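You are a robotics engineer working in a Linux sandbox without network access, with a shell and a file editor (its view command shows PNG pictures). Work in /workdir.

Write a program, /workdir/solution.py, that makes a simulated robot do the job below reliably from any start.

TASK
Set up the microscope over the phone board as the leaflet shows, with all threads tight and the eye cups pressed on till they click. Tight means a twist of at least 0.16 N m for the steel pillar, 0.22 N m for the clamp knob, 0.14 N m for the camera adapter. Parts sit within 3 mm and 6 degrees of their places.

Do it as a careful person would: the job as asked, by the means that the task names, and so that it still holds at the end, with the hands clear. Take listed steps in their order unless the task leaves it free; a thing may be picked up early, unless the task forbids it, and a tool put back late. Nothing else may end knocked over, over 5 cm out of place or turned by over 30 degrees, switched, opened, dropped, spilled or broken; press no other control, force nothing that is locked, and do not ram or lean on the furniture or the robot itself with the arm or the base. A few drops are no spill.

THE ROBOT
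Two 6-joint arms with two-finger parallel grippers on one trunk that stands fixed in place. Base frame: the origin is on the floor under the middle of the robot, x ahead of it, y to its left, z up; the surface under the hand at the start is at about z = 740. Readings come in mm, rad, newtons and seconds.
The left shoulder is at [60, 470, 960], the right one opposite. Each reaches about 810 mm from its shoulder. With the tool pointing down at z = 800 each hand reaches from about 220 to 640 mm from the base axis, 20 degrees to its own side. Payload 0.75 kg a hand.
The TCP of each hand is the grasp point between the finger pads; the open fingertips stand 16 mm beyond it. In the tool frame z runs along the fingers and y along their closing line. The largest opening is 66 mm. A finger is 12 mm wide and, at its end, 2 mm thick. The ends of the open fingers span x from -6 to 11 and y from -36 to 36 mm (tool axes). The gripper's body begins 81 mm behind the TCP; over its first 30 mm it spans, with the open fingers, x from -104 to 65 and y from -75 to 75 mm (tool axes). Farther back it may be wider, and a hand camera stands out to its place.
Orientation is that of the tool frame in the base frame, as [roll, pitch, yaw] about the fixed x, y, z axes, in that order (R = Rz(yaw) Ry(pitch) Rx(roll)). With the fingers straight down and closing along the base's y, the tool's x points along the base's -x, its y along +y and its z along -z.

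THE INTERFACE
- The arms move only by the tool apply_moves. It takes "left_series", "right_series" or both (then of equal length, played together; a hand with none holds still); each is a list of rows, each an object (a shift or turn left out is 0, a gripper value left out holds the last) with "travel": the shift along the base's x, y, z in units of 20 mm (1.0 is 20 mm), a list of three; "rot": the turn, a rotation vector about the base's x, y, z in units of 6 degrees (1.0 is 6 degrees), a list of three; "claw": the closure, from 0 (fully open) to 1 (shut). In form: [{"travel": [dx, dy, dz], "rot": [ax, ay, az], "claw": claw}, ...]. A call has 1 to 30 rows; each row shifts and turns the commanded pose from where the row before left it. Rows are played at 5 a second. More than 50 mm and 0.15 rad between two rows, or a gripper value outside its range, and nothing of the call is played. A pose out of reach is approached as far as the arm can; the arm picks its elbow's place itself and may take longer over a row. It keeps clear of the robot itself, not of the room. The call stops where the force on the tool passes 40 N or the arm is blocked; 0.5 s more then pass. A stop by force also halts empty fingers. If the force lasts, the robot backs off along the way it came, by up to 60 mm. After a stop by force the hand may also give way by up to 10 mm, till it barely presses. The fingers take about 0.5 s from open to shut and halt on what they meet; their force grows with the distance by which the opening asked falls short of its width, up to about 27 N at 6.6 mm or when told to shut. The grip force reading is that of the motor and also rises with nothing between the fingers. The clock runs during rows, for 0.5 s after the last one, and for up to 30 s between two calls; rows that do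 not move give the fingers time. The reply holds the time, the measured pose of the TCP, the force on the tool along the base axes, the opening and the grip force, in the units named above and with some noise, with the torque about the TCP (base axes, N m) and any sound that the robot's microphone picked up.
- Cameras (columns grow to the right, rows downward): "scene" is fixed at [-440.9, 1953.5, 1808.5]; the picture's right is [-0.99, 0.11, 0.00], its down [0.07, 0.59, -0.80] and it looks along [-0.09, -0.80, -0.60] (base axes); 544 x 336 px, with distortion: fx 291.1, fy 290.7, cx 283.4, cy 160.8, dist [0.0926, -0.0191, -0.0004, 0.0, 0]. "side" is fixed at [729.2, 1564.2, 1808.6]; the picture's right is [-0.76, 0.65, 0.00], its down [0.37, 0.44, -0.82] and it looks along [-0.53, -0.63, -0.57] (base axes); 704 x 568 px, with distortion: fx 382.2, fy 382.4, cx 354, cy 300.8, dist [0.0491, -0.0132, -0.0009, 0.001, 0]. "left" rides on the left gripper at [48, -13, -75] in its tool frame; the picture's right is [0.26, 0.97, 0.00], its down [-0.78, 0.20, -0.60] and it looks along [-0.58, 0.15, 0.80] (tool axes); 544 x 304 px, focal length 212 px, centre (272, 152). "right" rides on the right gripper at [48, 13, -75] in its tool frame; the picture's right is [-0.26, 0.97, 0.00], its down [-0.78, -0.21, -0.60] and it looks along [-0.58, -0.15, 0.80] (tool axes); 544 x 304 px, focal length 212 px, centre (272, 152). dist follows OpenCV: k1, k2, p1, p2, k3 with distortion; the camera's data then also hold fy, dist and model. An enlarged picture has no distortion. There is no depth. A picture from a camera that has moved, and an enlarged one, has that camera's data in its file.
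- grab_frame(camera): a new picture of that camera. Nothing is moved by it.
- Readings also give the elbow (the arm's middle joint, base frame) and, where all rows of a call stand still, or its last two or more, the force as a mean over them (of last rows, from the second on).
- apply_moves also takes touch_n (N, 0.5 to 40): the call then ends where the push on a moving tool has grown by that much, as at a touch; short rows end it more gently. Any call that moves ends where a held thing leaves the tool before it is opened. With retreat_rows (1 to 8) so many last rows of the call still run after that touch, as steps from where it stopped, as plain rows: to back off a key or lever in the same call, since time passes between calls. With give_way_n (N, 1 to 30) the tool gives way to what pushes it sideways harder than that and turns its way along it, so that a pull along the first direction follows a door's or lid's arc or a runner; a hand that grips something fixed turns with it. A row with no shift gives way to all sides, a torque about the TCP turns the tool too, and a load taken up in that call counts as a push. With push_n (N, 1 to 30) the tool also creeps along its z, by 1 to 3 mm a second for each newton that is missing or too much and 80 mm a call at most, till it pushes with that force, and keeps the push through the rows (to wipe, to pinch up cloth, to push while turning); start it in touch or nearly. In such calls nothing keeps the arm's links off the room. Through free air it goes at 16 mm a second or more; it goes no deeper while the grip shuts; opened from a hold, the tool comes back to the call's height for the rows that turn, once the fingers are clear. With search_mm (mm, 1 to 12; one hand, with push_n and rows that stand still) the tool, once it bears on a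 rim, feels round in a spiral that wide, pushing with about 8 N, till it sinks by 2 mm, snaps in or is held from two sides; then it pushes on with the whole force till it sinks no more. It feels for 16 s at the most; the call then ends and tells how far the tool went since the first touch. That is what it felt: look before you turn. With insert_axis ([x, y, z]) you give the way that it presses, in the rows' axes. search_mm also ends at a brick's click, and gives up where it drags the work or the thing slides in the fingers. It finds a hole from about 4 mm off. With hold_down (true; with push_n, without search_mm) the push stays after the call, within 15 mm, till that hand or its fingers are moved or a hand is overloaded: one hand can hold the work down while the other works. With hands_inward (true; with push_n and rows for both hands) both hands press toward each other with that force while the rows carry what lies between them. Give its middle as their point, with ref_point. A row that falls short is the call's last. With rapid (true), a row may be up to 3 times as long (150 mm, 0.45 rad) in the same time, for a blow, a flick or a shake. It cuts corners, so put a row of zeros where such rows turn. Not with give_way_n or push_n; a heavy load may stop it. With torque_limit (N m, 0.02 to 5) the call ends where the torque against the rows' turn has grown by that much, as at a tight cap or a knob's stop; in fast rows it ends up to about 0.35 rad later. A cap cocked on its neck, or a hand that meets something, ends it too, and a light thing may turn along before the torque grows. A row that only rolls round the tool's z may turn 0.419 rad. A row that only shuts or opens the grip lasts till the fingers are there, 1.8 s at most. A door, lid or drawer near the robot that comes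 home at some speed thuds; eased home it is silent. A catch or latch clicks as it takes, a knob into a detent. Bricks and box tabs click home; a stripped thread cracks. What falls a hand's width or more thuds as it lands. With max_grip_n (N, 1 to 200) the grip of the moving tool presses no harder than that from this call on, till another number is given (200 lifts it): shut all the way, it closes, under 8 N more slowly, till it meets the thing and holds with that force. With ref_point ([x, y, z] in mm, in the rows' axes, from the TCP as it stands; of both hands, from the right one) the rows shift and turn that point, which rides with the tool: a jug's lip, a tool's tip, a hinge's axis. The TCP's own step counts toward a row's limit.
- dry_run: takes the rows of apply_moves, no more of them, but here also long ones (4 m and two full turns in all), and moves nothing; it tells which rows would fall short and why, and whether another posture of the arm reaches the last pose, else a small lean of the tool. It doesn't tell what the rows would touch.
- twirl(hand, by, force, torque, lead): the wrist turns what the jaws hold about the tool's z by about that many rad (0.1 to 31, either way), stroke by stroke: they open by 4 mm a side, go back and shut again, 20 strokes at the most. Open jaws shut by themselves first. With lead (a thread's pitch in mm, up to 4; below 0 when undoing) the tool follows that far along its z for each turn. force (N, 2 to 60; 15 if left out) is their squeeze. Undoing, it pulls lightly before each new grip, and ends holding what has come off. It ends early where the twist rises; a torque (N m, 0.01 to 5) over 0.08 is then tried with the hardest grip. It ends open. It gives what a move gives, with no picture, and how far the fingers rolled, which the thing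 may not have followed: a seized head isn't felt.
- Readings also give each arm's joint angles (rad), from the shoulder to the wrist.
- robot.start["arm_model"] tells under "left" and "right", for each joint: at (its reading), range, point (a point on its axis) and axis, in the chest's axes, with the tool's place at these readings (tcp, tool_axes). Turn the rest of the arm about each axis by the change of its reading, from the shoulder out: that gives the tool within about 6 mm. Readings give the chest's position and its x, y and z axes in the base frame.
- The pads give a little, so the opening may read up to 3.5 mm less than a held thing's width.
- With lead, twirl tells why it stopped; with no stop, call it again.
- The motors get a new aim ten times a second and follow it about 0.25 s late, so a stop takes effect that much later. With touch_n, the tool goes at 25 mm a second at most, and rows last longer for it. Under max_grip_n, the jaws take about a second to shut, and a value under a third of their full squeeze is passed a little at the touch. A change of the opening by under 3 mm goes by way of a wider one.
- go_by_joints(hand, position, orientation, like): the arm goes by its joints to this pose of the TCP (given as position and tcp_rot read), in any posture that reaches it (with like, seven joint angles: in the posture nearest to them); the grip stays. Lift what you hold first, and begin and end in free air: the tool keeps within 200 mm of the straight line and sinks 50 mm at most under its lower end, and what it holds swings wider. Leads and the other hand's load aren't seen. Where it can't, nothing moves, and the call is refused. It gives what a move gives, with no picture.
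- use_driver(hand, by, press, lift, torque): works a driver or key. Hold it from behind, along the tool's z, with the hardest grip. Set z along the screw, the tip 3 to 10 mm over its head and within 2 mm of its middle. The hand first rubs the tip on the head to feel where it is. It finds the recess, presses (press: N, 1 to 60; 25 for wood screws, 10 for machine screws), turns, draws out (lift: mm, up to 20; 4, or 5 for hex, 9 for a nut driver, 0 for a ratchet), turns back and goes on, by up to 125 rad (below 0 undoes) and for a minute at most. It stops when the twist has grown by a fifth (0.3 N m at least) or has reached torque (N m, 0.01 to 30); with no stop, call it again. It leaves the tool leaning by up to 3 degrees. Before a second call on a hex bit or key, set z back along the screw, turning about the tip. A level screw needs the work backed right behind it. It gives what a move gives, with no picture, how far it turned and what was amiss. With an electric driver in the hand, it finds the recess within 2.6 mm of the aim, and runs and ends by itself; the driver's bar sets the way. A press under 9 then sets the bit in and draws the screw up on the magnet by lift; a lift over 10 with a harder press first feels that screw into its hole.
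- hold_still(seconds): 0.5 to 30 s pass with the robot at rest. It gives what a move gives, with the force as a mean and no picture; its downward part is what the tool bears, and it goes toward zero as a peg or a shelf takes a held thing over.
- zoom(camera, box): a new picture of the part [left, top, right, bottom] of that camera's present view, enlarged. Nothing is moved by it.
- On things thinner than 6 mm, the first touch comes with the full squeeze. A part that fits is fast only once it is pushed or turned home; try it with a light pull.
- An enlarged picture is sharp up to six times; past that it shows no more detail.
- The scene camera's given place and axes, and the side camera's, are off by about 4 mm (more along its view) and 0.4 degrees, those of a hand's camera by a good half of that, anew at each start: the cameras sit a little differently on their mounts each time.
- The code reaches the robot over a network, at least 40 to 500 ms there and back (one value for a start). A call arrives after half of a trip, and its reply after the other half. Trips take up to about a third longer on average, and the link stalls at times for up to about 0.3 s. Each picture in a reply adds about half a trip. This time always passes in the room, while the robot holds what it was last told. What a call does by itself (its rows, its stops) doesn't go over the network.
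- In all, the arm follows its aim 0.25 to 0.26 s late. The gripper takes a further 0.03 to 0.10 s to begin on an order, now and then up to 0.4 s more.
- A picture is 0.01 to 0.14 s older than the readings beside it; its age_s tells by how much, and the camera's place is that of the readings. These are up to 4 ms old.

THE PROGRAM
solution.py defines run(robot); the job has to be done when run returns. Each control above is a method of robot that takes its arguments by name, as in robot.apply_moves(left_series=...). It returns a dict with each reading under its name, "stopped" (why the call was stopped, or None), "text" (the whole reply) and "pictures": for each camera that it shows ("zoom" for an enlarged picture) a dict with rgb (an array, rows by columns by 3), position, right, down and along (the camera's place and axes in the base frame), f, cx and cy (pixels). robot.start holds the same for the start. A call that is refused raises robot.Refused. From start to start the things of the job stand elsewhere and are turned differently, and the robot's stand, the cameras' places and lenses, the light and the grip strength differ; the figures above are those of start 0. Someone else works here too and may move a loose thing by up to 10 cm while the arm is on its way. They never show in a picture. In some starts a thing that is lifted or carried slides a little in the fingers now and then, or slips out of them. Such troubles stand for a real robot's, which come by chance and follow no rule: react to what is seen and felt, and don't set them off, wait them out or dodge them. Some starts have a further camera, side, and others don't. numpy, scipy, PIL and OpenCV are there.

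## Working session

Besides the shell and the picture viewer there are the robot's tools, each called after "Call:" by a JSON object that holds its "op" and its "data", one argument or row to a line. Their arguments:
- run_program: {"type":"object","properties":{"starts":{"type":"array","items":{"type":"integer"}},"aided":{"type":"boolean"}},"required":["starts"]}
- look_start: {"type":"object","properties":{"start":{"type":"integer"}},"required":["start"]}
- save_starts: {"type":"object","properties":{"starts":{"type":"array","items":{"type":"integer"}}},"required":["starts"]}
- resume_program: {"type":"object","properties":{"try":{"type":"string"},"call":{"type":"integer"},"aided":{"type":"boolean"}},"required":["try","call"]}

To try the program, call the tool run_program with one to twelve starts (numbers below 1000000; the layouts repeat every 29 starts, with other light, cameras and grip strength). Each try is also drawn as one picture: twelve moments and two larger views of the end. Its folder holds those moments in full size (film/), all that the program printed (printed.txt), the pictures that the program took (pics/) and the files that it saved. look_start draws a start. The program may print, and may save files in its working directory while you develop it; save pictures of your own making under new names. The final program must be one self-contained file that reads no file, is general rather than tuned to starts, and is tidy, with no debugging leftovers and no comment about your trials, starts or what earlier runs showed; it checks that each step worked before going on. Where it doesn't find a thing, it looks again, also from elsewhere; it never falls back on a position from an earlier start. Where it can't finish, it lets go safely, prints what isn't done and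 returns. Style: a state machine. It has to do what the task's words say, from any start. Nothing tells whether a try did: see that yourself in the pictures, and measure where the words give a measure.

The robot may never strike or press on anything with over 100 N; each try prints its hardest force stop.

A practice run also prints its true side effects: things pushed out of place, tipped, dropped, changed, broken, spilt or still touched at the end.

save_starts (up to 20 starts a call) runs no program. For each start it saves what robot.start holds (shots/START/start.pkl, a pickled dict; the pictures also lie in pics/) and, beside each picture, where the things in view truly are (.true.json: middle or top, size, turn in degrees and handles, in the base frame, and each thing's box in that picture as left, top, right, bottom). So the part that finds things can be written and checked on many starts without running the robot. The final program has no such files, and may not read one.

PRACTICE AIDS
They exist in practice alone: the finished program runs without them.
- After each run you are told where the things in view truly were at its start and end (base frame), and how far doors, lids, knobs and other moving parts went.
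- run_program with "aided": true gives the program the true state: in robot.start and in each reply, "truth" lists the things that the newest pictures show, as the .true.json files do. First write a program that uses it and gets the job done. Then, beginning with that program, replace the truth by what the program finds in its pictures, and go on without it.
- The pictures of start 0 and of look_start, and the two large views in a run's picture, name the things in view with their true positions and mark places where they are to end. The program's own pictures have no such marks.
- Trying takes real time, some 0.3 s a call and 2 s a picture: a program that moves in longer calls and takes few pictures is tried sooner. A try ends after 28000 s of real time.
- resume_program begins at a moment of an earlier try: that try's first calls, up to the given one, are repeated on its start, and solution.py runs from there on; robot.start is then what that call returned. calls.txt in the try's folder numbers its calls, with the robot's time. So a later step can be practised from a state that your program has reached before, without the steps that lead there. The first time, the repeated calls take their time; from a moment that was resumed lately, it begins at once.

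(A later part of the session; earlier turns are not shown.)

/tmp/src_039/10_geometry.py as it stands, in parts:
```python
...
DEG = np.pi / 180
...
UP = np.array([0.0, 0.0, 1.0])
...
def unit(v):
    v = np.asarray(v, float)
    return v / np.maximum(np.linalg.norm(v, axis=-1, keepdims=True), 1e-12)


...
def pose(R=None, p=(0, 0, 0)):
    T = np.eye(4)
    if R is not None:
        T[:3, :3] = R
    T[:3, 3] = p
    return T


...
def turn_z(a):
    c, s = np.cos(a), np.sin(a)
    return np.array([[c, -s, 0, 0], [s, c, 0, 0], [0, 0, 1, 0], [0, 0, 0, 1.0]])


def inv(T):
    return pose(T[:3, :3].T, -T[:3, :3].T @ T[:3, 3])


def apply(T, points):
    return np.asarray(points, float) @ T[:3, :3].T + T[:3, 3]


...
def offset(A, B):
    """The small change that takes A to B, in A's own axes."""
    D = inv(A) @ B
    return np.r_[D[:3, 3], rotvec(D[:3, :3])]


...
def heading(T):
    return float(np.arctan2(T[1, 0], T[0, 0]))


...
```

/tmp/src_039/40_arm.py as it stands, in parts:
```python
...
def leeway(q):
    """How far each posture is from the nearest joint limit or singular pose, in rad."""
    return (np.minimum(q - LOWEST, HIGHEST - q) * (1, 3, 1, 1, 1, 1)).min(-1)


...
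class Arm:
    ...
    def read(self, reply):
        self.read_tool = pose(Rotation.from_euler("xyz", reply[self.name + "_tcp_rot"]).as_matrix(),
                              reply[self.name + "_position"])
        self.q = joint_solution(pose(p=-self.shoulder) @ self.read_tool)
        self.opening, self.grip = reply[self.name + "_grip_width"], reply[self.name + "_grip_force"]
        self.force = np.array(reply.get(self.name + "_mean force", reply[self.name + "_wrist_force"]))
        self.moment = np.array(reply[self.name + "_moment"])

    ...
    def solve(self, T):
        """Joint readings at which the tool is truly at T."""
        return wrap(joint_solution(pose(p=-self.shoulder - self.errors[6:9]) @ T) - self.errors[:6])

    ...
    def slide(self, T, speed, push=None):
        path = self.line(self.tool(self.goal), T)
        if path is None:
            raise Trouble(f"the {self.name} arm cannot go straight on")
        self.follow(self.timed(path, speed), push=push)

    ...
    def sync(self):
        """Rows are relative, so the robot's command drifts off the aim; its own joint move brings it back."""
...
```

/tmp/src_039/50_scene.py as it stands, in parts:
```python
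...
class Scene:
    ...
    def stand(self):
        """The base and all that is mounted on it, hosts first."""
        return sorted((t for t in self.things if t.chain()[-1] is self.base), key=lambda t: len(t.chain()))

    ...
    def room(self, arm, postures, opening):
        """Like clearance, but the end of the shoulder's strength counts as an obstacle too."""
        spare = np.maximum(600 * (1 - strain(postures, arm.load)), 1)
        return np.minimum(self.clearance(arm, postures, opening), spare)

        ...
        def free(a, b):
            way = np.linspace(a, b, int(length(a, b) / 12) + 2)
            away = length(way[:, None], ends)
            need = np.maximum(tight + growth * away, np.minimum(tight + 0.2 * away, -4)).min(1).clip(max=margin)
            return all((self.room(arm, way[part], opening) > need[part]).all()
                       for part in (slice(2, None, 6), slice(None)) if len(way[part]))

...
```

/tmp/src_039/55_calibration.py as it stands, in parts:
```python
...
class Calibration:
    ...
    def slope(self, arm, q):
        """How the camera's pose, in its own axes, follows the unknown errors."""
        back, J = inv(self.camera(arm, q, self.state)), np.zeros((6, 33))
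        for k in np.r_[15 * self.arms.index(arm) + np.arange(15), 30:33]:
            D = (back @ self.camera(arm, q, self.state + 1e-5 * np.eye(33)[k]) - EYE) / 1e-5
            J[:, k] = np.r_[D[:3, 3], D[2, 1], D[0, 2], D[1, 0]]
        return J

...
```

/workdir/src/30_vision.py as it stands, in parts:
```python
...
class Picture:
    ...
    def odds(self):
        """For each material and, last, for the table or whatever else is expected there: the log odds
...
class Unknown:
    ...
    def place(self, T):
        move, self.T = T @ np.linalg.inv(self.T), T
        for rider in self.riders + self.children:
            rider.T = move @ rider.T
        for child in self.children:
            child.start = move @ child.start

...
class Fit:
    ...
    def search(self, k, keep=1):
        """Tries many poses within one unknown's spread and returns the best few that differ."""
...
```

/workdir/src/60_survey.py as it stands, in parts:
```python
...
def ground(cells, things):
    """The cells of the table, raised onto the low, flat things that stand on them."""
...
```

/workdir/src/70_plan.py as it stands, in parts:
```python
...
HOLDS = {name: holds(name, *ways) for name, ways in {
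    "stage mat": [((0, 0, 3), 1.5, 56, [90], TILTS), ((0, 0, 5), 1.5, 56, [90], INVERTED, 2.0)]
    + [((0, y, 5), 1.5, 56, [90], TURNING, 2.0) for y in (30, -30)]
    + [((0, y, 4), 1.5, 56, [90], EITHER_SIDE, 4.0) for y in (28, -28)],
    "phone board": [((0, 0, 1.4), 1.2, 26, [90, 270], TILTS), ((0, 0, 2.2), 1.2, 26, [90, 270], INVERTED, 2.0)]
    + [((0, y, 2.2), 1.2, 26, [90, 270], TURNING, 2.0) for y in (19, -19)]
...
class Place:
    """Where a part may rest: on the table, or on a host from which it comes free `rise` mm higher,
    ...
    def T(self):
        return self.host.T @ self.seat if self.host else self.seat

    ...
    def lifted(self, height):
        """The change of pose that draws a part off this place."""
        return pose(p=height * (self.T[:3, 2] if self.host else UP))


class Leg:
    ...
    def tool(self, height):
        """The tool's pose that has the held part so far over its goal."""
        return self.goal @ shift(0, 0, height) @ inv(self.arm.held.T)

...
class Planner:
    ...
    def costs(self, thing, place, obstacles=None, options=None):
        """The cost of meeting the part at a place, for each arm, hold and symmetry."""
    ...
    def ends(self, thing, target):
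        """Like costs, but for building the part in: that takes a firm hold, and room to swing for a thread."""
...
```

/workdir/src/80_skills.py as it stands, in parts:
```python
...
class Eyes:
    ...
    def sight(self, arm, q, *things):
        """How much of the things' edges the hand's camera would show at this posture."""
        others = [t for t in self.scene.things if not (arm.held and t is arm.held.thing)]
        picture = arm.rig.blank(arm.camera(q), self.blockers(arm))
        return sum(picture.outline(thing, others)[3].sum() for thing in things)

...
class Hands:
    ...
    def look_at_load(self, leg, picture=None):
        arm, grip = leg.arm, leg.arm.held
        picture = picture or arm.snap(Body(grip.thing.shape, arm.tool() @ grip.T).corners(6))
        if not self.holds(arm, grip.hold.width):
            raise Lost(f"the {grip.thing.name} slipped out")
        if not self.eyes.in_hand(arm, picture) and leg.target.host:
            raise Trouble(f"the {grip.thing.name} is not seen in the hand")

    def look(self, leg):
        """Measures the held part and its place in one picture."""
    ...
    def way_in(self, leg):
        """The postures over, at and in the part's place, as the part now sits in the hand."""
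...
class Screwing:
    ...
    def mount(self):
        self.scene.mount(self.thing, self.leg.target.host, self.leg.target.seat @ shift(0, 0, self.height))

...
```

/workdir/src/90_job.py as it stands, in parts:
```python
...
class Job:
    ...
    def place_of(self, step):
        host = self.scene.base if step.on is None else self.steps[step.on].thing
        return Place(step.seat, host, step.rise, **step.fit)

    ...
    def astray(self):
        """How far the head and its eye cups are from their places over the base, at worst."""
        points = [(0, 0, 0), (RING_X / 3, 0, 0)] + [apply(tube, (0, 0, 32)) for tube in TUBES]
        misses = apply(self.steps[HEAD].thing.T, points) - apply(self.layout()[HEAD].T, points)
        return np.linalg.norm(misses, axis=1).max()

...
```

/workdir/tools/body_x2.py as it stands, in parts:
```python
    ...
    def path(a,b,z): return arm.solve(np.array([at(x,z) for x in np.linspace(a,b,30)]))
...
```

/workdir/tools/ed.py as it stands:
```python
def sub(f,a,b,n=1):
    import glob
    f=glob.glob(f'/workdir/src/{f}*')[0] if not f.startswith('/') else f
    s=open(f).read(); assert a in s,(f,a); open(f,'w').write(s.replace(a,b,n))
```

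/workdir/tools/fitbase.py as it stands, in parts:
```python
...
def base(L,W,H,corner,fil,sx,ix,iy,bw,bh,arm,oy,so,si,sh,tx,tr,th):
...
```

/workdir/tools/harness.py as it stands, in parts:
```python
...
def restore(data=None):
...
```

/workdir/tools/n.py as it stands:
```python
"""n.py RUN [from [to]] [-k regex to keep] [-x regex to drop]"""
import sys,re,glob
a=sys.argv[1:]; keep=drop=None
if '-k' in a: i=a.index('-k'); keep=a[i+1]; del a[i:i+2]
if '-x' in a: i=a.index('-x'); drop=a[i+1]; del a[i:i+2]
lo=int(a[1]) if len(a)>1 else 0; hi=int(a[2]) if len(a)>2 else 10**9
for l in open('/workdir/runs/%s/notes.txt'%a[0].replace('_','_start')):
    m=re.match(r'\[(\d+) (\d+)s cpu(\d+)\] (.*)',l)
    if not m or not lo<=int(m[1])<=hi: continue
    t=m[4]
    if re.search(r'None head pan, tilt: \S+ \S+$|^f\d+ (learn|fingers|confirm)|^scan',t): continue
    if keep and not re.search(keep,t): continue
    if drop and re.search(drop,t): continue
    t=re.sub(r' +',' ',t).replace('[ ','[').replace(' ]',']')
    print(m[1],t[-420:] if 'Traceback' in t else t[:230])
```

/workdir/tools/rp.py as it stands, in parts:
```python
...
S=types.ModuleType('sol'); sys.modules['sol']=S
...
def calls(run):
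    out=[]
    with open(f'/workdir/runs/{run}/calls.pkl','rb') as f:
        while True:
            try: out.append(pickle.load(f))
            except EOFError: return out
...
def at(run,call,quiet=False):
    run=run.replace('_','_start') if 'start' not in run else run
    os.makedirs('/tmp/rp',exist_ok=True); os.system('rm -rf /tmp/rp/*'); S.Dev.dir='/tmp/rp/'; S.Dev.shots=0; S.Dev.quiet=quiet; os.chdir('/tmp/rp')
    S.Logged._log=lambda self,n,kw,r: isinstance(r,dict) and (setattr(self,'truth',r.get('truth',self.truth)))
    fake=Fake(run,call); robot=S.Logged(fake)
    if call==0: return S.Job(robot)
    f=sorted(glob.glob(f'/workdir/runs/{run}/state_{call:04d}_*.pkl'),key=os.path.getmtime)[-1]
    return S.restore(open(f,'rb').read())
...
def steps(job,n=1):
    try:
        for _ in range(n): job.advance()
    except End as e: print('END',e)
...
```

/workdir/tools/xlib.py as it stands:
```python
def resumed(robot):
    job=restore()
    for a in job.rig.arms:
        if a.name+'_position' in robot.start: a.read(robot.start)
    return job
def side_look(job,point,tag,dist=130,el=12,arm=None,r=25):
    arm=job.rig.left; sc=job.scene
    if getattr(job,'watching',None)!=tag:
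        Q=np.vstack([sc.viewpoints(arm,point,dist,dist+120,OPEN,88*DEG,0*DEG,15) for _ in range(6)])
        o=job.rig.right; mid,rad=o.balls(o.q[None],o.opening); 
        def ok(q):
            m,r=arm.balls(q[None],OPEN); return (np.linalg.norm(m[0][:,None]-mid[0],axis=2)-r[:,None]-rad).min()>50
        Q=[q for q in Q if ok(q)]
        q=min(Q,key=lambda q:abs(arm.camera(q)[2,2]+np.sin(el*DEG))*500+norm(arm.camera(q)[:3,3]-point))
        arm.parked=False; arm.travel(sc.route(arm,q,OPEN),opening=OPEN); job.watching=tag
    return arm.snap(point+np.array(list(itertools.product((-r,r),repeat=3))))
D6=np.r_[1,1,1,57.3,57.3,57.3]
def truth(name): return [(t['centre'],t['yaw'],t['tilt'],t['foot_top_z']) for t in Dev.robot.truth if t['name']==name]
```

```bash
cd /workdir/tools; cat > t_c.py <<'E'
from rp import *
import glob
for run in ['045_start0','045_start13','045_start17','045_start2','045_start7','045_start8','038_start2','038_start12','038_start15','037_start4','037_start5']:
    job=at(run,int(sorted(glob.glob(f'/workdir/runs/{run}/state_*_plan.pkl'))[0].split('_')[-2]),True)
    for f in sorted(glob.glob(f'/workdir/runs/{run}/state_*'),key=os.path.getmtime):
        if not re.search('put|release|recover',f): continue
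        job=S.restore(open(f,'rb').read()); leg=job.leg
        if leg and leg.thing.name in('focus arm','microscope head') and leg.target.host and leg.arm.held:
            a=leg.arm
            print(run,f.split('/')[-1][6:-4],leg.thing.name[:5],a.name,leg.hold.tilt,(S.offset(S.inv(leg.hold.T),a.held.T)*S.D6).round(1),'lee',np.array([S.leeway(a.solve(leg.tool(h))) for h in (0,leg.target.over)]))
job=at('045_13',734,True); th=job.steps[6].thing; st=job.steps[6]
c=job.planner.ends(th,job.place_of(st)).min(2); p=job.planner.costs(th,S.Place(th.T)).min(2)
for h,hold in enumerate(S.HOLDS['focus arm']):
    if np.isfinite(c[:,h]).any(): print(h,hold.point,hold.tilt,round(hold.cost,2),c[:,h],p[:,h])
E
./py t_c.py
```

```text
045_start0 0631_recover focus right 42 [ 1.   0.1  0.8  0.1 -0.8  0. ] lee [0.36 0.14]
045_start0 0680_put focus right 42 [ 0.7  0.2 -0.1  0.2 -0.6  0.3] lee [0.36 0.14]
045_start0 0706_release focus right 42 [ 2.6  0.3  0.8  0.3 -3.9  0.2] lee [ 0.25 -0.12]
045_start0 1024_recover micro right 42 [-0.7 28.6  2.9 14.8  0.8 -4.5] lee [ 0.15 -0.27]
045_start0 1053_put micro right 32 [ 1.1  0.7  0.   0.5 -0.5  1. ] lee [0.58 0.38]
045_start0 1062_release micro right 32 [ 1.1  0.7  0.   0.5 -0.5  1. ] lee [0.59 0.39]
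045_start13 0756_put focus right 42 [ 2.4  0.3 -0.1  0.3 -4.5  0.3] lee [0.28 0.  ]
045_start13 0795_recover focus right 42 [  5.9   0.2   1.3   0.4 -10.5   0.2] lee [ 0.08 -0.28]
045_start17 0638_recover focus right 42 [ 0.9  0.1  0.2  0.1 -1.3  0.3] lee [0.37 0.17]
045_start17 0704_recover focus right 42 [ 18.5  -0.1   1.4  -0.1 -24.4   0.1] lee [-0.28 -0.28]
045_start17 0735_recover focus right 42 [ 3.5  0.3 -0.6  0.4 -5.7  0.3] lee [ 0.24 -0.1 ]
045_start17 0767_put focus right 42 [ 1.7  0.2  0.4  0.1 -0.7  0.7] lee [0.4 0.2]
045_start17 0777_release focus right 42 [ 1.7  0.2  0.4  0.1 -0.7  0.7] lee [0.39 0.19]
045_start17 1103_put micro right 32 [ 0.3 -0.9  0.2 -0.3 -0.2  0.3] lee [0.52 0.31]
045_start17 1111_release micro right 32 [ 0.3 -0.9  0.2 -0.3 -0.2  0.3] lee [0.51 0.29]
045_start2 0676_recover focus right 42 [ 18.5   0.2  10.1   0.6 -35.5   0.2] lee [-0.28 -0.28]
045_start2 0725_put focus right 42 [ 1.2 -0.   0.4  0.1 -0.5  0.1] lee [0.42 0.24]
045_start2 0734_release focus right 42 [ 1.2 -0.   0.4  0.1 -0.5  0.1] lee [0.43 0.25]
045_start2 1221_put micro right 42 [ 5.6  2.6 -0.5  1.8 -3.1  1.1] lee [0.66 0.6 ]
045_start2 1230_release micro right 42 [ 5.6  2.6 -0.5  1.8 -3.1  1.1] lee [0.68 0.58]
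045_start7 0796_recover focus right 42 [ 1.1  0.1  0.9  0.5 -0.6  0.2] lee [0.42 0.23]
045_start7 0860_put focus right 42 [ 3.4  0.1  1.5  0.2 -4.9 -0. ] lee [0.31 0.07]
045_start7 0869_release focus right 42 [ 3.4  0.1  1.5  0.2 -4.9 -0. ] lee [0.31 0.05]
045_start7 1195_recover micro right 32 [ 46.5  25.9   7.7  13.8 -25.1   2. ] lee [-0.29 -0.29]
045_start7 1224_put micro right -40 [-0.4 -1.2 -0.6 -0.5 -0.3  0.1] lee [0.51 0.42]
045_start7 1234_release micro right -40 [-0.4 -1.2 -0.6 -0.5 -0.3  0.1] lee [0.51 0.42]
045_start8 0780_put focus right 22 [ 2.7  0.3  0.4  0.5 -3.6 -0.2] lee [0.53 0.32]
045_start8 0792_release focus right 22 [ 2.7  0.3  0.4  0.5 -3.6 -0.2] lee [0.53 0.31]
045_start8 1046_put micro right 32 [ 0.6 -0.2  0.3 -0.  -0.2  0.5] lee [0.65 0.48]
045_start8 1057_release micro right 32 [ 0.6 -0.2  0.3 -0.  -0.2  0.5] lee [0.65 0.48]
038_start2 0643_put focus right 42 [ 1.3  0.   0.5  0.1 -1.1  0.2] lee [0.41 0.27]
038_start2 0652_release focus right 42 [ 1.3  0.   0.5  0.1 -1.1  0.2] lee [0.42 0.29]
038_start2 1043_put micro right 32 [ 1.6  0.   0.3 -0.1 -0.6 -0.1] lee [0.65 0.46]
038_start2 1056_release micro right 32 [ 1.6  0.   0.3 -0.1 -0.6 -0.1] lee [0.66 0.48]
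038_start12 0663_put focus right 42 [ 1.1  0.  -0.  -0.3 -1.   0.3] lee [0.37 0.22]
038_start12 0671_release focus right 42 [ 1.1  0.  -0.  -0.3 -1.   0.3] lee [0.37 0.21]
038_start12 0989_put micro right 32 [-0.2 -0.6  0.5 -0.1  0.1 -0.1] lee [0.63 0.44]
038_start12 0998_release micro right 32 [-0.2 -0.6  0.5 -0.1  0.1 -0.1] lee [0.63 0.43]
038_start15 0609_put focus right 42 [ 1.6  0.1  0.4  0.1 -0.9  0.3] lee [0.49 0.37]
038_start15 0619_release focus right 42 [ 1.6  0.1  0.4  0.1 -0.9  0.3] lee [0.5  0.38]
038_start15 0963_put micro right 32 [ 0.4  0.   0.2  0.3 -0.2 -0. ] lee [0.68 0.5 ]
038_start15 0972_release micro right 32 [ 0.4  0.   0.2  0.3 -0.2 -0. ] lee [0.69 0.51]
037_start4 0977_put focus right 42 [ 2.5  0.1  1.   0.2 -3.3 -0. ] lee [0.37 0.22]
037_start4 0987_release focus right 42 [ 2.5  0.1  1.   0.2 -3.3 -0. ] lee [0.38 0.23]
037_start4 1377_put micro right 32 [ 0.4  0.6 -0.2  0.6 -0.3 -0.3] lee [0.65 0.47]
037_start4 1386_release micro right 32 [ 0.4  0.6 -0.2  0.6 -0.3 -0.3] lee [0.66 0.48]
037_start5 0551_put focus right 42 [ 0.7  0.1  0.5  0.1 -0.8  0.2] lee [0.45 0.32]
037_start5 0572_release focus right 42 [ 1.7  0.2  0.8  0.2 -2.7  0.1] lee [0.4  0.25]
037_start5 0893_put micro right 32 [ 0.2  1.3  0.2  0.5  0.1 -0.1] lee [0.69 0.51]
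037_start5 0904_release micro right 32 [ 0.2  1.3  0.2  0.5  0.1 -0.1] lee [0.69 0.51]
7 [-14.   0.  30.] 42 0.36 [1.23  inf] [0.17 0.18]
```

```bash
cd /workdir/tools; cat > t_c.py <<'E'
from rp import *
for run,c in (('045_13',747),('045_0',None),('045_17',None)):
    if c is None:
        for f in sorted(glob.glob('/workdir/runs/%s/state_*_hover.pkl'%run.replace('_','_start'))):
            job=at(run,int(f.split('_')[-2]),True); job=S.restore(open(f,'rb').read())
            if job.leg.thing.name=='focus arm' and job.leg.target.host: c=int(f.split('_')[-2])
    job=at(run,c,True); job=S.restore(open(glob.glob('/workdir/runs/%s/state_%04d_hover.pkl'%(run.replace('_','_start'),c))[0],'rb').read())
    leg=job.leg; arm,place=leg.arm,leg.target; H=job.hands
    above = place.lifted(place.over) @ place.T @ leg.put @ S.inv(arm.held.T)
    back = S.unit((arm.mount()[:3, 2] @ above[:3, :3].T) * (-1, -1, 0))
    print(run,c,leg.hold.tilt)
    for up in (0.2,-0.2,-0.45):
        L=((0, 0), (30, 0), (45, 70), (45, -70), (60, 0), (80, 70), (80, -70), (125, 80), (125, -80))
        spots = arm.solve(np.array([S.pose(p=d * (S.apply(S.turn_z(a * S.DEG), back) + up * S.UP)) @ above for d, a in L]))
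        print(up,'lee',S.leeway(spots),'room',job.scene.room(arm, spots, arm.opening).round(0),'sight',np.array([H.eyes.sight(arm, q, place.host) for q in spots]).round(0),np.array([H.eyes.sight(arm, q, *job.scene.stand()) for q in spots]).round(0))
E
./py t_c.py; cd ..; python3 tools/n.py 038_2 630 646 -x STATE | cut -c1-200; python3 tools/n.py 045_0 668 706 -x STATE | cut -c1-200
```

```text
045_13 747 42
0.2 lee [ 0.15  0.33  0.56 -0.28  0.45  0.77 -0.28  0.77 -0.28] room [17. 30. 38. 36. 50. 50. 50. 50. 50.] sight [ 0.  0.  0.  0.  0. 10.  0. 14.  0.] [ 0.  0.  1.  0.  0. 10.  0. 14.  2.]
-0.2 lee [ 0.15  0.37  0.61 -0.28  0.51  0.77 -0.28  0.65 -0.28] room [17. 21. 29. 24. 43. 50. 40. 50. 50.] sight [ 0.  0.  0.  0.  0. 26.  1. 36.  3.] [ 0.  0.  5.  0.  0. 32.  2. 54.  8.]
-0.45 lee [ 0.15  0.39  0.63 -0.28  0.55  0.72 -0.28  0.58 -0.28] room [17. 17. 24. 20. 37. 50. 37. 50. 37.] sight [ 0.  0.  0.  0.  0. 24.  3. 24.  5.] [ 0.  0.  9.  3.  0. 39.  3. 67. 27.]
045_0 671 42
0.2 lee [ 0.14  0.32  0.56 -0.27  0.45  0.77 -0.27  0.77 -0.27] room [17. 30. 38. 36. 50. 50. 50. 50. 50.] sight [ 0.  0.  1.  0.  0. 10.  0. 14.  0.] [ 0.  0.  3.  0.  0. 10.  1. 14.  2.]
-0.2 lee [ 0.14  0.36  0.6  -0.27  0.51  0.77 -0.27  0.65 -0.27] room [17. 21. 29. 24. 43. 50. 40. 50. 50.] sight [ 0.  0.  1.  0.  0. 25.  0. 36.  3.] [ 0.  0.  5.  0.  0. 31.  2. 54.  3.]
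-0.45 lee [ 0.14  0.38  0.63 -0.27  0.55  0.73 -0.27  0.58 -0.27] room [17. 17. 24. 19. 37. 50. 37. 35. 37.] sight [ 0.  0.  0.  0.  0. 23.  2. 23.  4.] [ 0.  0.  6.  1.  0. 39.  3. 65. 22.]
045_17 758 42
0.2 lee [ 0.2   0.36  0.59 -0.28  0.48  0.79 -0.28  0.75 -0.28] room [17. 30. 38. 38. 50. 50. 50. 50. 50.] sight [ 0.  0.  1.  0.  0. 11.  0. 13.  0.] [ 0.  0.  2.  0.  0. 11.  1. 13.  3.]
-0.2 lee [ 0.2   0.4   0.63 -0.28  0.55  0.75 -0.28  0.63 -0.28] room [17. 21. 29. 26. 43. 50. 42. 50. 50.] sight [ 0.  0.  0.  0.  0. 26.  0. 36.  3.] [ 0.  0.  5.  1.  0. 32.  2. 52.  3.]
-0.45 lee [ 0.2   0.42  0.66 -0.28  0.58  0.71 -0.28  0.57 -0.28] room [17. 17. 24. 22. 37. 50. 39. 50. 39.] sight [ 0.  0.  0.  0.  0. 21.  2. 21.  5.] [ 0.  0.  9.  2.  0. 38.  4. 63. 25.]
632 close 31.90 32 29.00
633 lifted lag [-0.19 -8.39 6.16 -4.77 -5.63 0.15] [2.2 8.7 -5.7]
634 f140 hand focus arm 1 0 0.78 [0.46 0.1 0.01 0.08 -0.48 0.32] open 31.90
634 sights [0. 0. 1.19 0. 0. 22.18 0. 22.8 0.]
637 f141 stand base 0.72 0.77 of 63 arm [0.08 0.04 0.46 0.04 -0.03 -0.] play [0.09 -0.27 0.02 0. 0. 0.06] swivel []
637 f142 stand base 0.72 0.77 of 63 arm [0.07 0.08 0.46 0.04 -0.03 -0.] play [0. -0. 0.02 0. 0. 0.] swivel []
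640 f143 hand focus arm 1 0 0.76 [0.22 -0.11 0.03 -0.15 -0.16 -0.03] open 31.90
640 f144 stand steel pillar 0.59 0.60 of 23 arm [-0.4 0.43 -0.19 0.03 0.03 0.06] play [-0.01 0.01 -0.01 -0. -0.01 0.] swivel []
643 f145 hand focus arm 1 0 0.73 [0.14 -0.1 0.07 0.04 -0.25 -0.19] open 31.90
646 try 0 [0. 0.] [-0.2 0.63 39.29]
669 close 31.50 32 26.90
670 lifted lag [-1.81 -4.51 0.16 -0.44 3.66 -1.33] [2.1 3.2 -5.6]
671 f232 hand focus arm 1 0 0.78 [-0.09 0.58 -0.3 0.86 -0.16 0.29] open 31.50
671 sights [0. 0. 1.18 0. 0. 10.1 0. 13.53 0.]
674 f233 stand base 0.69 0.71 of 55 arm [0.49 -0.23 0.59 -0.06 -0.13 0.01] play [0.99 -0.61 0.02 -0.01 -0.01 0.57] swivel []
674 f234 stand base 0.69 0.71 of 55 arm [0.38 -0.16 0.59 -0.05 -0.13 0.01] play [0.03 -0.02 0.02 -0.01 -0.01 0.02] swivel []
677 f235 hand focus arm 1 0 0.78 [-0.06 -0.05 -0.05 -0.09 -0.03 -0.1] open 31.50
677 f236 stand steel pillar 0.55 0.55 of 12 arm [-0.82 1.29 -0.01 0.06 0.03 0.16] play [-0.02 0.03 -0. -0.02 -0.01 0.] swivel []
680 f237 hand focus arm 1 0 0.75 [0.09 -0.05 0. -0.1 -0.15 -0.01] open 31.50
687 try 0 [0. 0.] [-0.23 -0.63 41.75]
688  feed 0.00 [-0.45 -0.36 38.07] [0.22 -0.13 -0.02] [4.4 5.6 -0.9] 31.50
689  feed 0.00 [-0.11 -0.21 38.38] [0.18 -0.19 -0.05] [-3.6 -3.9 -2.2] 31.50
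690  feed 3.50 [-1.3 -0.18 34.29] [0.09 0.09 0.14] [1.9 2.6 0.5] 31.60
691  feed 3.50 [-2.32 -0.06 29.34] [-0.24 0.63 0.12] [0.6 1.5 1.2] 31.50
692  feed 3.50 [-0.09 -0.05 28.86] [0.15 -0.76 -0.11] [-5.9 -2.8 12.3] 31.50
693  feed 7.00 [0.13 -0.17 28.67] [0.15 -0.63 -0.3] [-5.8 -2.8 16.5] 31.50
694  feed 10.50 [0.21 -0.25 28.58] [0.45 -0.66 -0.31] [-5.8 -3.3 17.9] 31.50
697 f238 hand focus arm 1 0 0.83 [1.84 0.01 0.8 0.07 -3.34 -0.11] open 31.50
700 try 1 [-0. 0.] [-0.41 -0.58 39.15]
701  feed 0.00 [-0.89 0.2 36.07] [-0.09 0.11 0.25] [5.6 5. -1.] 31.50
702  feed 0.00 [-0.61 0.31 36.11] [-0.04 0. 0.22] [-1.9 -2.5 -4.] 31.50
703  feed 3.50 [-1.64 0.07 26.76] [-0.41 0.76 -0.1] [2.9 1.6 -0.3] 31.50
704  feed 3.50 [-0.55 -0.37 2.15] [-0.5 0.9 -0.] [3.6 2.2 0.] 31.50
705  feed 3.50 [0.29 -0.28 0.48] [-0.33 0.08 -0.05] [2.9 4.7 9.] 31.50
706  feed 3.50 [0.11 -0.11 0.48] [-0.23 0.05 -0.05] [2.5 3.1 8.9] 31.50
```

```bash
cd /workdir; cat > /tmp/e.py <<'E'
from ed import sub
sub('80','''        spots = arm.solve(np.array([pose(p=d * (apply(turn_z(a * DEG), back) + 0.2 * UP)) @ above for d, a in (
            (0, 0), (30, 0), (45, 70), (45, -70), (60, 0), (80, 70), (80, -70), (125, 80), (125, -80))]))
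''','''        spots = arm.solve(np.array([pose(p=d * (apply(turn_z(a * DEG), back) + rise * UP)) @ above
                                    for d, a, rise in self.LOOKOUTS]))
''')
sub('80','''class Hands:
    def __init__''','''class Hands:
    # Spots beside a place to look at it from: the distance, the bearing and the slope.
    LOOKOUTS = [(0, 0, 0), (30, 0, 0.2), (45, 70, 0.2), (45, -70, 0.2), (60, 0, 0.2)] + [
        (d, side * a, rise) for d, a in ((80, 70), (125, 80)) for rise in (0.2, -0.2) for side in (1, -1)]

    def __init__''')
sub('80','''            self.look_at_load(leg)
        self.way_in(leg)
''','''            self.look_at_load(leg)
        leg.entry = arm.tool(self.way_in(leg)[0])
''')
sub('80','''            arm.sync()
            self.look(leg)
        raise Trouble''','''            arm.sync()
            self.look(leg)
            self.way_in(leg, place.rise + 8)
        raise Trouble''')
sub('80','''    def way_in(self, leg):
        """The postures over, at and in the part's place, as the part now sits in the hand."""
        arm, place = leg.arm, leg.target
        lifts = np.array([place.lifted(height) for height in (place.over, place.rise, 0)])
''','''    def way_in(self, leg, top=None):
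        """The postures over, at and in the part's place, as the part now sits in the hand."""
        arm, place = leg.arm, leg.target
        lifts = np.array([place.lifted(height) for height in (top or place.over, place.rise, 0)])
''')
sub('80','''                tops = [leg.target.lifted(depth - less) @ arm.tool() for less in (0, 6, 12)]
                arm.slide(next((top for top in tops if leeway(arm.solve(top)) > -0.05), tops[-1]), 35)
            return
''','''                tops = np.array([leg.target.lifted(height) @ arm.tool() for height in np.linspace(depth, 0, 12)])
                short = np.argmax(np.r_[leeway(arm.solve(tops[:-1])) > -0.05, True])
                arm.slide(tops[short], 35)
                if short and leg.entry is not None:
                    arm.slide(leg.entry, 35)
            return
''')
sub('70','''        self.gap, self.tries, self.fast = 0.0, 0, not (target.twist or target.click)
''','''        self.gap, self.tries, self.entry, self.fast = 0.0, 0, None, not (target.twist or target.click)
''')
sub('70','''    starts where the place was `sighted`; `gap` is the room that the hand has there."""''','''    starts where the place was `sighted`; `gap` is the room that the hand has there, and `entry` is the
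    tool's pose over it."""''')
sub('40','''        return path if leeway(path).min() > -0.06 and abs(np.diff(path, axis=0)).max() < 0.5 else None
''','''        free = leeway(path)
        return path if free.min() > min(-0.06, free[0] - 0.02) and abs(np.diff(path, axis=0)).max() < 0.5 else None
''')
sub('60','''        self.odds = []
        for picture in pictures:''','''        for picture in pictures:''')
sub('60','''            self.odds.append(picture.odds * np.pad((ground[..., :2] > self.low).all(-1) & (ground[..., 0] < 1100), 1))
''','''            picture.odds[:, 1:-1, 1:-1] *= (ground[..., :2] > self.low).all(-1) & (ground[..., 0] < 1100)
''')
E
tools/py /tmp/e.py; grep -n "self.odds\|, odds" src/*.py tools/*.py | cut -c1-170; grep -n "likeness" src/*.py | cut -c1-170; python3 tools/n.py 045_7 1200 1600 -k 'ALIGN|align|guide|CHECK|TROUBLE|STATE (plan|align|finish)' | cut -c1-260
```

```text
src/30_vision.py:108:    def likeness(self, shape, poses, odds=None):
src/30_vision.py:111:        odds = self.odds if odds is None else odds
src/30_vision.py:117:        u, v = (np.clip((self.f * x[:, k] / depth + self.centre[k] + 0.5) / 2 + 1, 0, odds.shape[2 - k] - 1).astype(int)
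src/60_survey.py:98:    def votes(self, odds):
src/60_survey.py:101:        for picture, planes in zip(self.pictures, odds):
src/60_survey.py:120:        views, bare = self.votes(self.odds)
src/60_survey.py:135:        for picture, odds in zip(self.pictures, self.odds):
src/60_survey.py:143:        for picture, odds in zip(self.pictures, self.odds):
src/60_survey.py:148:                total[part] += picture.likeness(SHAPES[name], poses[part], odds)
src/60_survey.py:198:        evidence = np.array([p.likeness(thing.shape, T[None], odds)[0] for p, odds in zip(self.pictures, self.odds)])
src/30_vision.py:108:    def likeness(self, shape, poses, odds=None):
src/30_vision.py:291:                    score += picture.likeness(body.shape, way @ body.T)
src/60_survey.py:148:                total[part] += picture.likeness(SHAPES[name], poses[part], odds)
src/60_survey.py:198:        evidence = np.array([p.likeness(thing.shape, T[None], odds)[0] for p, odds in zip(self.pictures, self.odds)])
1207 STATE plan microscope head
1237 CHECK microscope head [0.02 -0.08 -0.18 -0.2 -0.43 0.97] [([492.0, -56.0, 915.0], -95.0, 0, [850.0, 979.0])]
1237 STATE plan microscope head
1353 CHECK camera adapter [-0.61 0.09 0.56 -0. 0.53 -0.] [([515.0, -68.0, 979.0], 26.0, 0, [962.0, 996.0])]
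1353 STATE plan camera adapter
1353 STATE align camera adapter
1353 guide right 30 60 11 3.39
1362  align 0.00 [0.07 0.65 0.16] [0.17 -0.01 -0.11] [3.1 4.3 -1.3]
1363  align -0.46 [0.16 0.04 0.15] [0.17 -0. -0.05] [0.2 2.3 0.8]
1368 ALIGNED 0.08 [0.13 0.18 0.11] [([541.0, -66.0, 898.0], -90.0, 0, [878.0, 918.0])] [([491.0, -66.0, 915.0], -90.0, 0, [851.0, 979.0])]
1368 STATE plan camera adapter
1390 CHECK blue camera [-0.42 -0.11 0.57 0.02 0.17 0.] [([515.0, -66.0, 1003.0], 37.0, 0, [976.0, 1030.0])]
1390 STATE plan blue camera
1414 CHECK eyepiece [0.69 -0.31 0.5 -0.1 -0.21 -0.] [([459.0, -34.0, 973.0], -125.0, 35, [940.0, 1005.0])]
1414 STATE plan eyepiece
1441 CHECK eyepiece [0.34 0.91 -1.1 0.42 -0.11 0.] [([459.0, -34.0, 973.0], -124.0, 35, [940.0, 1005.0])]
1441 STATE plan eyepiece
1471 CHECK eye cup [-0.05 -0.2 0.07 0.38 0.16 0.] [([276.0, -256.0, 748.0], -91.0, 0, [740.0, 756.0])]
1471 STATE plan eye cup
1484 TROUBLE hover test drop
1495 CHECK eye cup [0.11 -0.58 -9.28 2.23 1.31 -0.] [([373.0, -4.0, 748.0], -28.0, 180, [740.0, 756.0])]
1495 STATE plan eye cup
1498 TROUBLE take the eye cup is not where it was
1536 STATE plan eye cup
1536 STATE plan eye cup
1557 STATE plan eye cup
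1583 CHECK eye cup [-0.23 0.41 -0.17 0.29 -0.07 0.] [([443.0, -36.0, 995.0], 153.0, 35, [975.0, 1015.0])]
1583 STATE plan eye cup
1590 CHECK phone board [-0.04 -0.17 -0.27 0.71 -0.05 -0.24] [([504.0, -65.0, 768.0], -91.0, 0, [766.0, 771.0])]
1590 STATE plan phone board
1590 STATE finish phone board
```

```bash
cd /workdir; python3 tools/n.py 045_7 1440 1600 -k 'stand|TROUBLE|CHECK|STATE (ins|rec|seek|rev)' | cut -c1-240; tools/py - <<'E'
from rp import *
job=at('045_7',1590,True); job=S.restore(open(glob.glob('/workdir/runs/045_start7/state_1590_finish.pkl')[0],'rb').read())
print(job.astray(), job.scene.base.T[:3,3], S.heading(job.scene.base.T)/S.DEG,[S.heading(job.steps[k].thing.seat)/S.DEG for k in (6,9)])
C=calls('045_start7'); last={}
for c in C[1440:]:
    if isinstance(c[2],dict):
        for t in c[2].get('truth',[]):
            if t['name'] in('steel pillar','stage mat','microscope head','focus arm','microscope base','base') : last[t['name']]=t
for k,t in last.items(): print(k,t)
print(set(t['name'] for c in C[:200] if isinstance(c[2],dict) for t in c[2].get('truth',[])))
E
```

```text
1441 f395 stand eyepiece 0.76 0.79 of 112 arm [-0.04 -0.2 0.13 -0.03 -0.16 0.05] play [0.34 0.91 -1.1 0.42 -0.11 0.] swivel [0.11 -0.08]
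1441 CHECK eyepiece [0.34 0.91 -1.1 0.42 -0.11 0.] [([459.0, -34.0, 973.0], -124.0, 35, [940.0, 1005.0])]
1457 f399 stand eyepiece 0.72 0.79 of 85 arm [0.29 0.03 -0.23 0. -0.15 0.06] play [0.07 0.07 -0.03 0. 0. 0.] swivel [-0.05 -0.02]
1471 f400 stand base 0.79 0.72 of 84 arm [0.83 -0.01 0.28 0.01 -0.19 -0.02] play [0.27 -0.2 0.01 -0. -0.02 -0.17] swivel [0.7 1.01]
1471 f401 stand base 0.79 0.73 of 84 arm [0.8 0.02 0.28 0.01 -0.19 -0.01] play [0.01 0. 0.01 -0. -0.02 -0.01] swivel [0.01 0.]
1471 f402 stand eye cup 0.86 0.79 of 106 arm [-0.01 0.27 0.08 0.01 -0.16 0.15] play [-0.05 -0.2 0.07 0.38 0.16 0.] swivel [-0.2 0.26]
1471 CHECK eye cup [-0.05 -0.2 0.07 0.38 0.16 0.] [([276.0, -256.0, 748.0], -91.0, 0, [740.0, 756.0])]
1484 TROUBLE hover test drop
1484 STATE recover eye cup
1486 STATE inspect eye cup
1489 f405 stand base 0.69 0.72 of 95 arm [0.77 -0.08 0.76 0.01 -0.19 -0.02] play [0.01 -0.67 0.03 -0. -0.02 -0.14] swivel [-0.22 0.33]
1489 f406 stand base 0.69 0.72 of 95 arm [0.75 0.04 0.8 0.02 -0.2 -0.01] play [-0.01 -0.02 0.03 -0. -0.02 -0.] swivel [0.02 -0.02]
1492 f407 stand eye cup 0.26 0.73 of 81 arm [-0.07 0.34 0.58 0.04 -0.17 0.03] play [1.38 -1.37 -5.13 1.62 0.08 -0.] swivel [-0.01 0.11]
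1495 f408 stand eye cup 0.47 0.74 of 60 arm [-0.18 0.52 0.25 0.06 -0.26 0.16] play [0.11 -0.58 -9.28 2.23 1.31 -0.] swivel [0. 0.37]
1495 CHECK eye cup [0.11 -0.58 -9.28 2.23 1.31 -0.] [([373.0, -4.0, 748.0], -28.0, 180, [740.0, 756.0])]
1498 f409 stand eye cup 0.44 0.72 of 127 arm [-0.09 -0.14 0.11 -0.11 -0.23 0.02] play [-0.44 1.44 -2.97 -3.33 -1.14 0.] swivel [0.28 -0.59]
1498 TROUBLE take the eye cup is not where it was
1498 STATE recover eye cup
1499 STATE inspect eye cup
1502 f410 stand base 0.76 0.69 of 105 arm [0.66 -0.09 0.32 -0. -0.19 -0.01] play [-0.05 -0.35 -0. 0. -0.02 -0.06] swivel [-0.02 0.34]
1502 f411 stand base 0.76 0.69 of 105 arm [0.65 -0.02 0.28 0.01 -0.18 -0.] play [0.01 -0.02 -0. 0. -0.02 0.01] swivel [-0.04 0.02]
1506 f412 stand eye cup 0.38 0.74 of 61 arm [0.16 0.4 -0.03 0.04 -0.21 0.04] play [-0.48 -2.73 -4.76 1.21 -0.36 0.] swivel [0.16 -0.48]
1509 f413 stand eye cup 0.39 0.76 of 50 arm [0.11 -0.07 0.2 -0.04 -0.15 0.06] play [3.25 0.93 -10.89 2.47 1.55 0.] swivel [0.1 -0.31]
1509 STATE seek eye cup
1512 f414 stand base 0.73 0.75 of 83 arm [0.95 -0.39 0.53 -0.09 -0.22 -0.] play [0.55 -0.14 -0.01 -0.01 -0.03 -0.11] swivel [0.18 -0.2]
1512 f415 stand base 0.73 0.76 of 83 arm [0.91 -0.37 0.53 -0.09 -0.22 -0.] play [0.02 -0. -0.01 -0.01 -0.03 -0.01] swivel [0. -0.01]
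1571 f449 stand eyepiece 0.89 0.89 of 129 arm [-0.58 -0.32 0.51 -0.13 -0.02 -0.02] play [-0.31 0.1 0.15 -0.03 -0.05 -0.] swivel [-0.09 -0.52]
1583 f450 stand base 0.76 0.74 of 119 arm [0.6 0.33 0.47 0.07 -0.15 0.02] play [0.47 0.27 0.01 0.01 -0.01 0.3] swivel [0.28 -0.63]
1583 f451 stand base 0.76 0.74 of 119 arm [0.57 0.28 0.46 0.07 -0.15 0.] play [0.01 0.01 0.01 0.01 -0.01 -0.] swivel [0.01 0.01]
1583 f452 stand eye cup 0.82 0.81 of 120 arm [-0.41 -0.21 0.67 -0.07 0. 0.02] play [-0.23 0.41 -0.17 0.29 -0.07 0.] swivel [0.14 -0.13]
1583 CHECK eye cup [-0.23 0.41 -0.17 0.29 -0.07 0.] [([443.0, -36.0, 995.0], 153.0, 35, [975.0, 1015.0])]
1583 STATE review eye cup
1583 STATE inspect phone board
1586 f453 stand base 0.75 0.73 of 124 arm [0.38 0.19 0.03 0.03 -0.04 -0.04] play [1. 0.74 -0. 0. -0. -0.14] swivel [-0.05 -0.26]
1586 f454 stand base 0.75 0.73 of 124 arm [0.21 0.12 0.02 0.02 -0.04 -0.01] play [0.02 0.01 -0. 0. -0. -0.] swivel [-0.01 0.01]
1590 f455 stand phone board 0.82 0.85 of 142 arm [-0.32 -1.46 0.09 -0.11 -0.26 0.11] play [1.11 -0.27 -0.27 0.71 -0.04 0.87] swivel [-0.05 -0.]
1590 CHECK phone board [-0.04 -0.17 -0.27 0.71 -0.05 -0.24] [([504.0, -65.0, 768.0], -91.0, 0, [766.0, 771.0])]
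1.2647665344851882 [517.31 -62.91 740.  ] 0.10412166024164068 [0.6095103642784482, -0.3295833398792428]
stage mat {'name': 'stage mat', 'centre': [504.0, -65.0, 763.0], 'size': [88.0, 56.0, 9.0], 'yaw': 90.0, 'tilt': 0, 'foot_top_z': [758.0, 767.0]}
focus arm {'name': 'focus arm', 'centre': [541.0, -66.0, 898.0], 'size': [70.0, 140.0, 40.0], 'yaw': -90.0, 'tilt': 0, 'foot_top_z': [877.0, 918.0]}
microscope head {'name': 'microscope head', 'centre': [492.0, -67.0, 914.0], 'size': [94.0, 84.0, 128.0], 'yaw': -89.0, 'tilt': 0, 'foot_top_z': [850.0, 979.0]}
steel pillar {'name': 'steel pillar', 'centre': [594.0, -66.0, 845.0], 'size': [40.0, 38.0, 173.0], 'yaw': 107.0, 'tilt': 0, 'foot_top_z': [758.0, 931.0]}
{'eyepiece', 'camera adapter', 'stage mat', 'blue camera', 'microscope head', 'microscope base', 'eye cup', 'focus arm', 'red collar', 'clamp knob', 'spot lamp', 'steel pillar', 'phone board', 'brass washer', 'parts board'}
```

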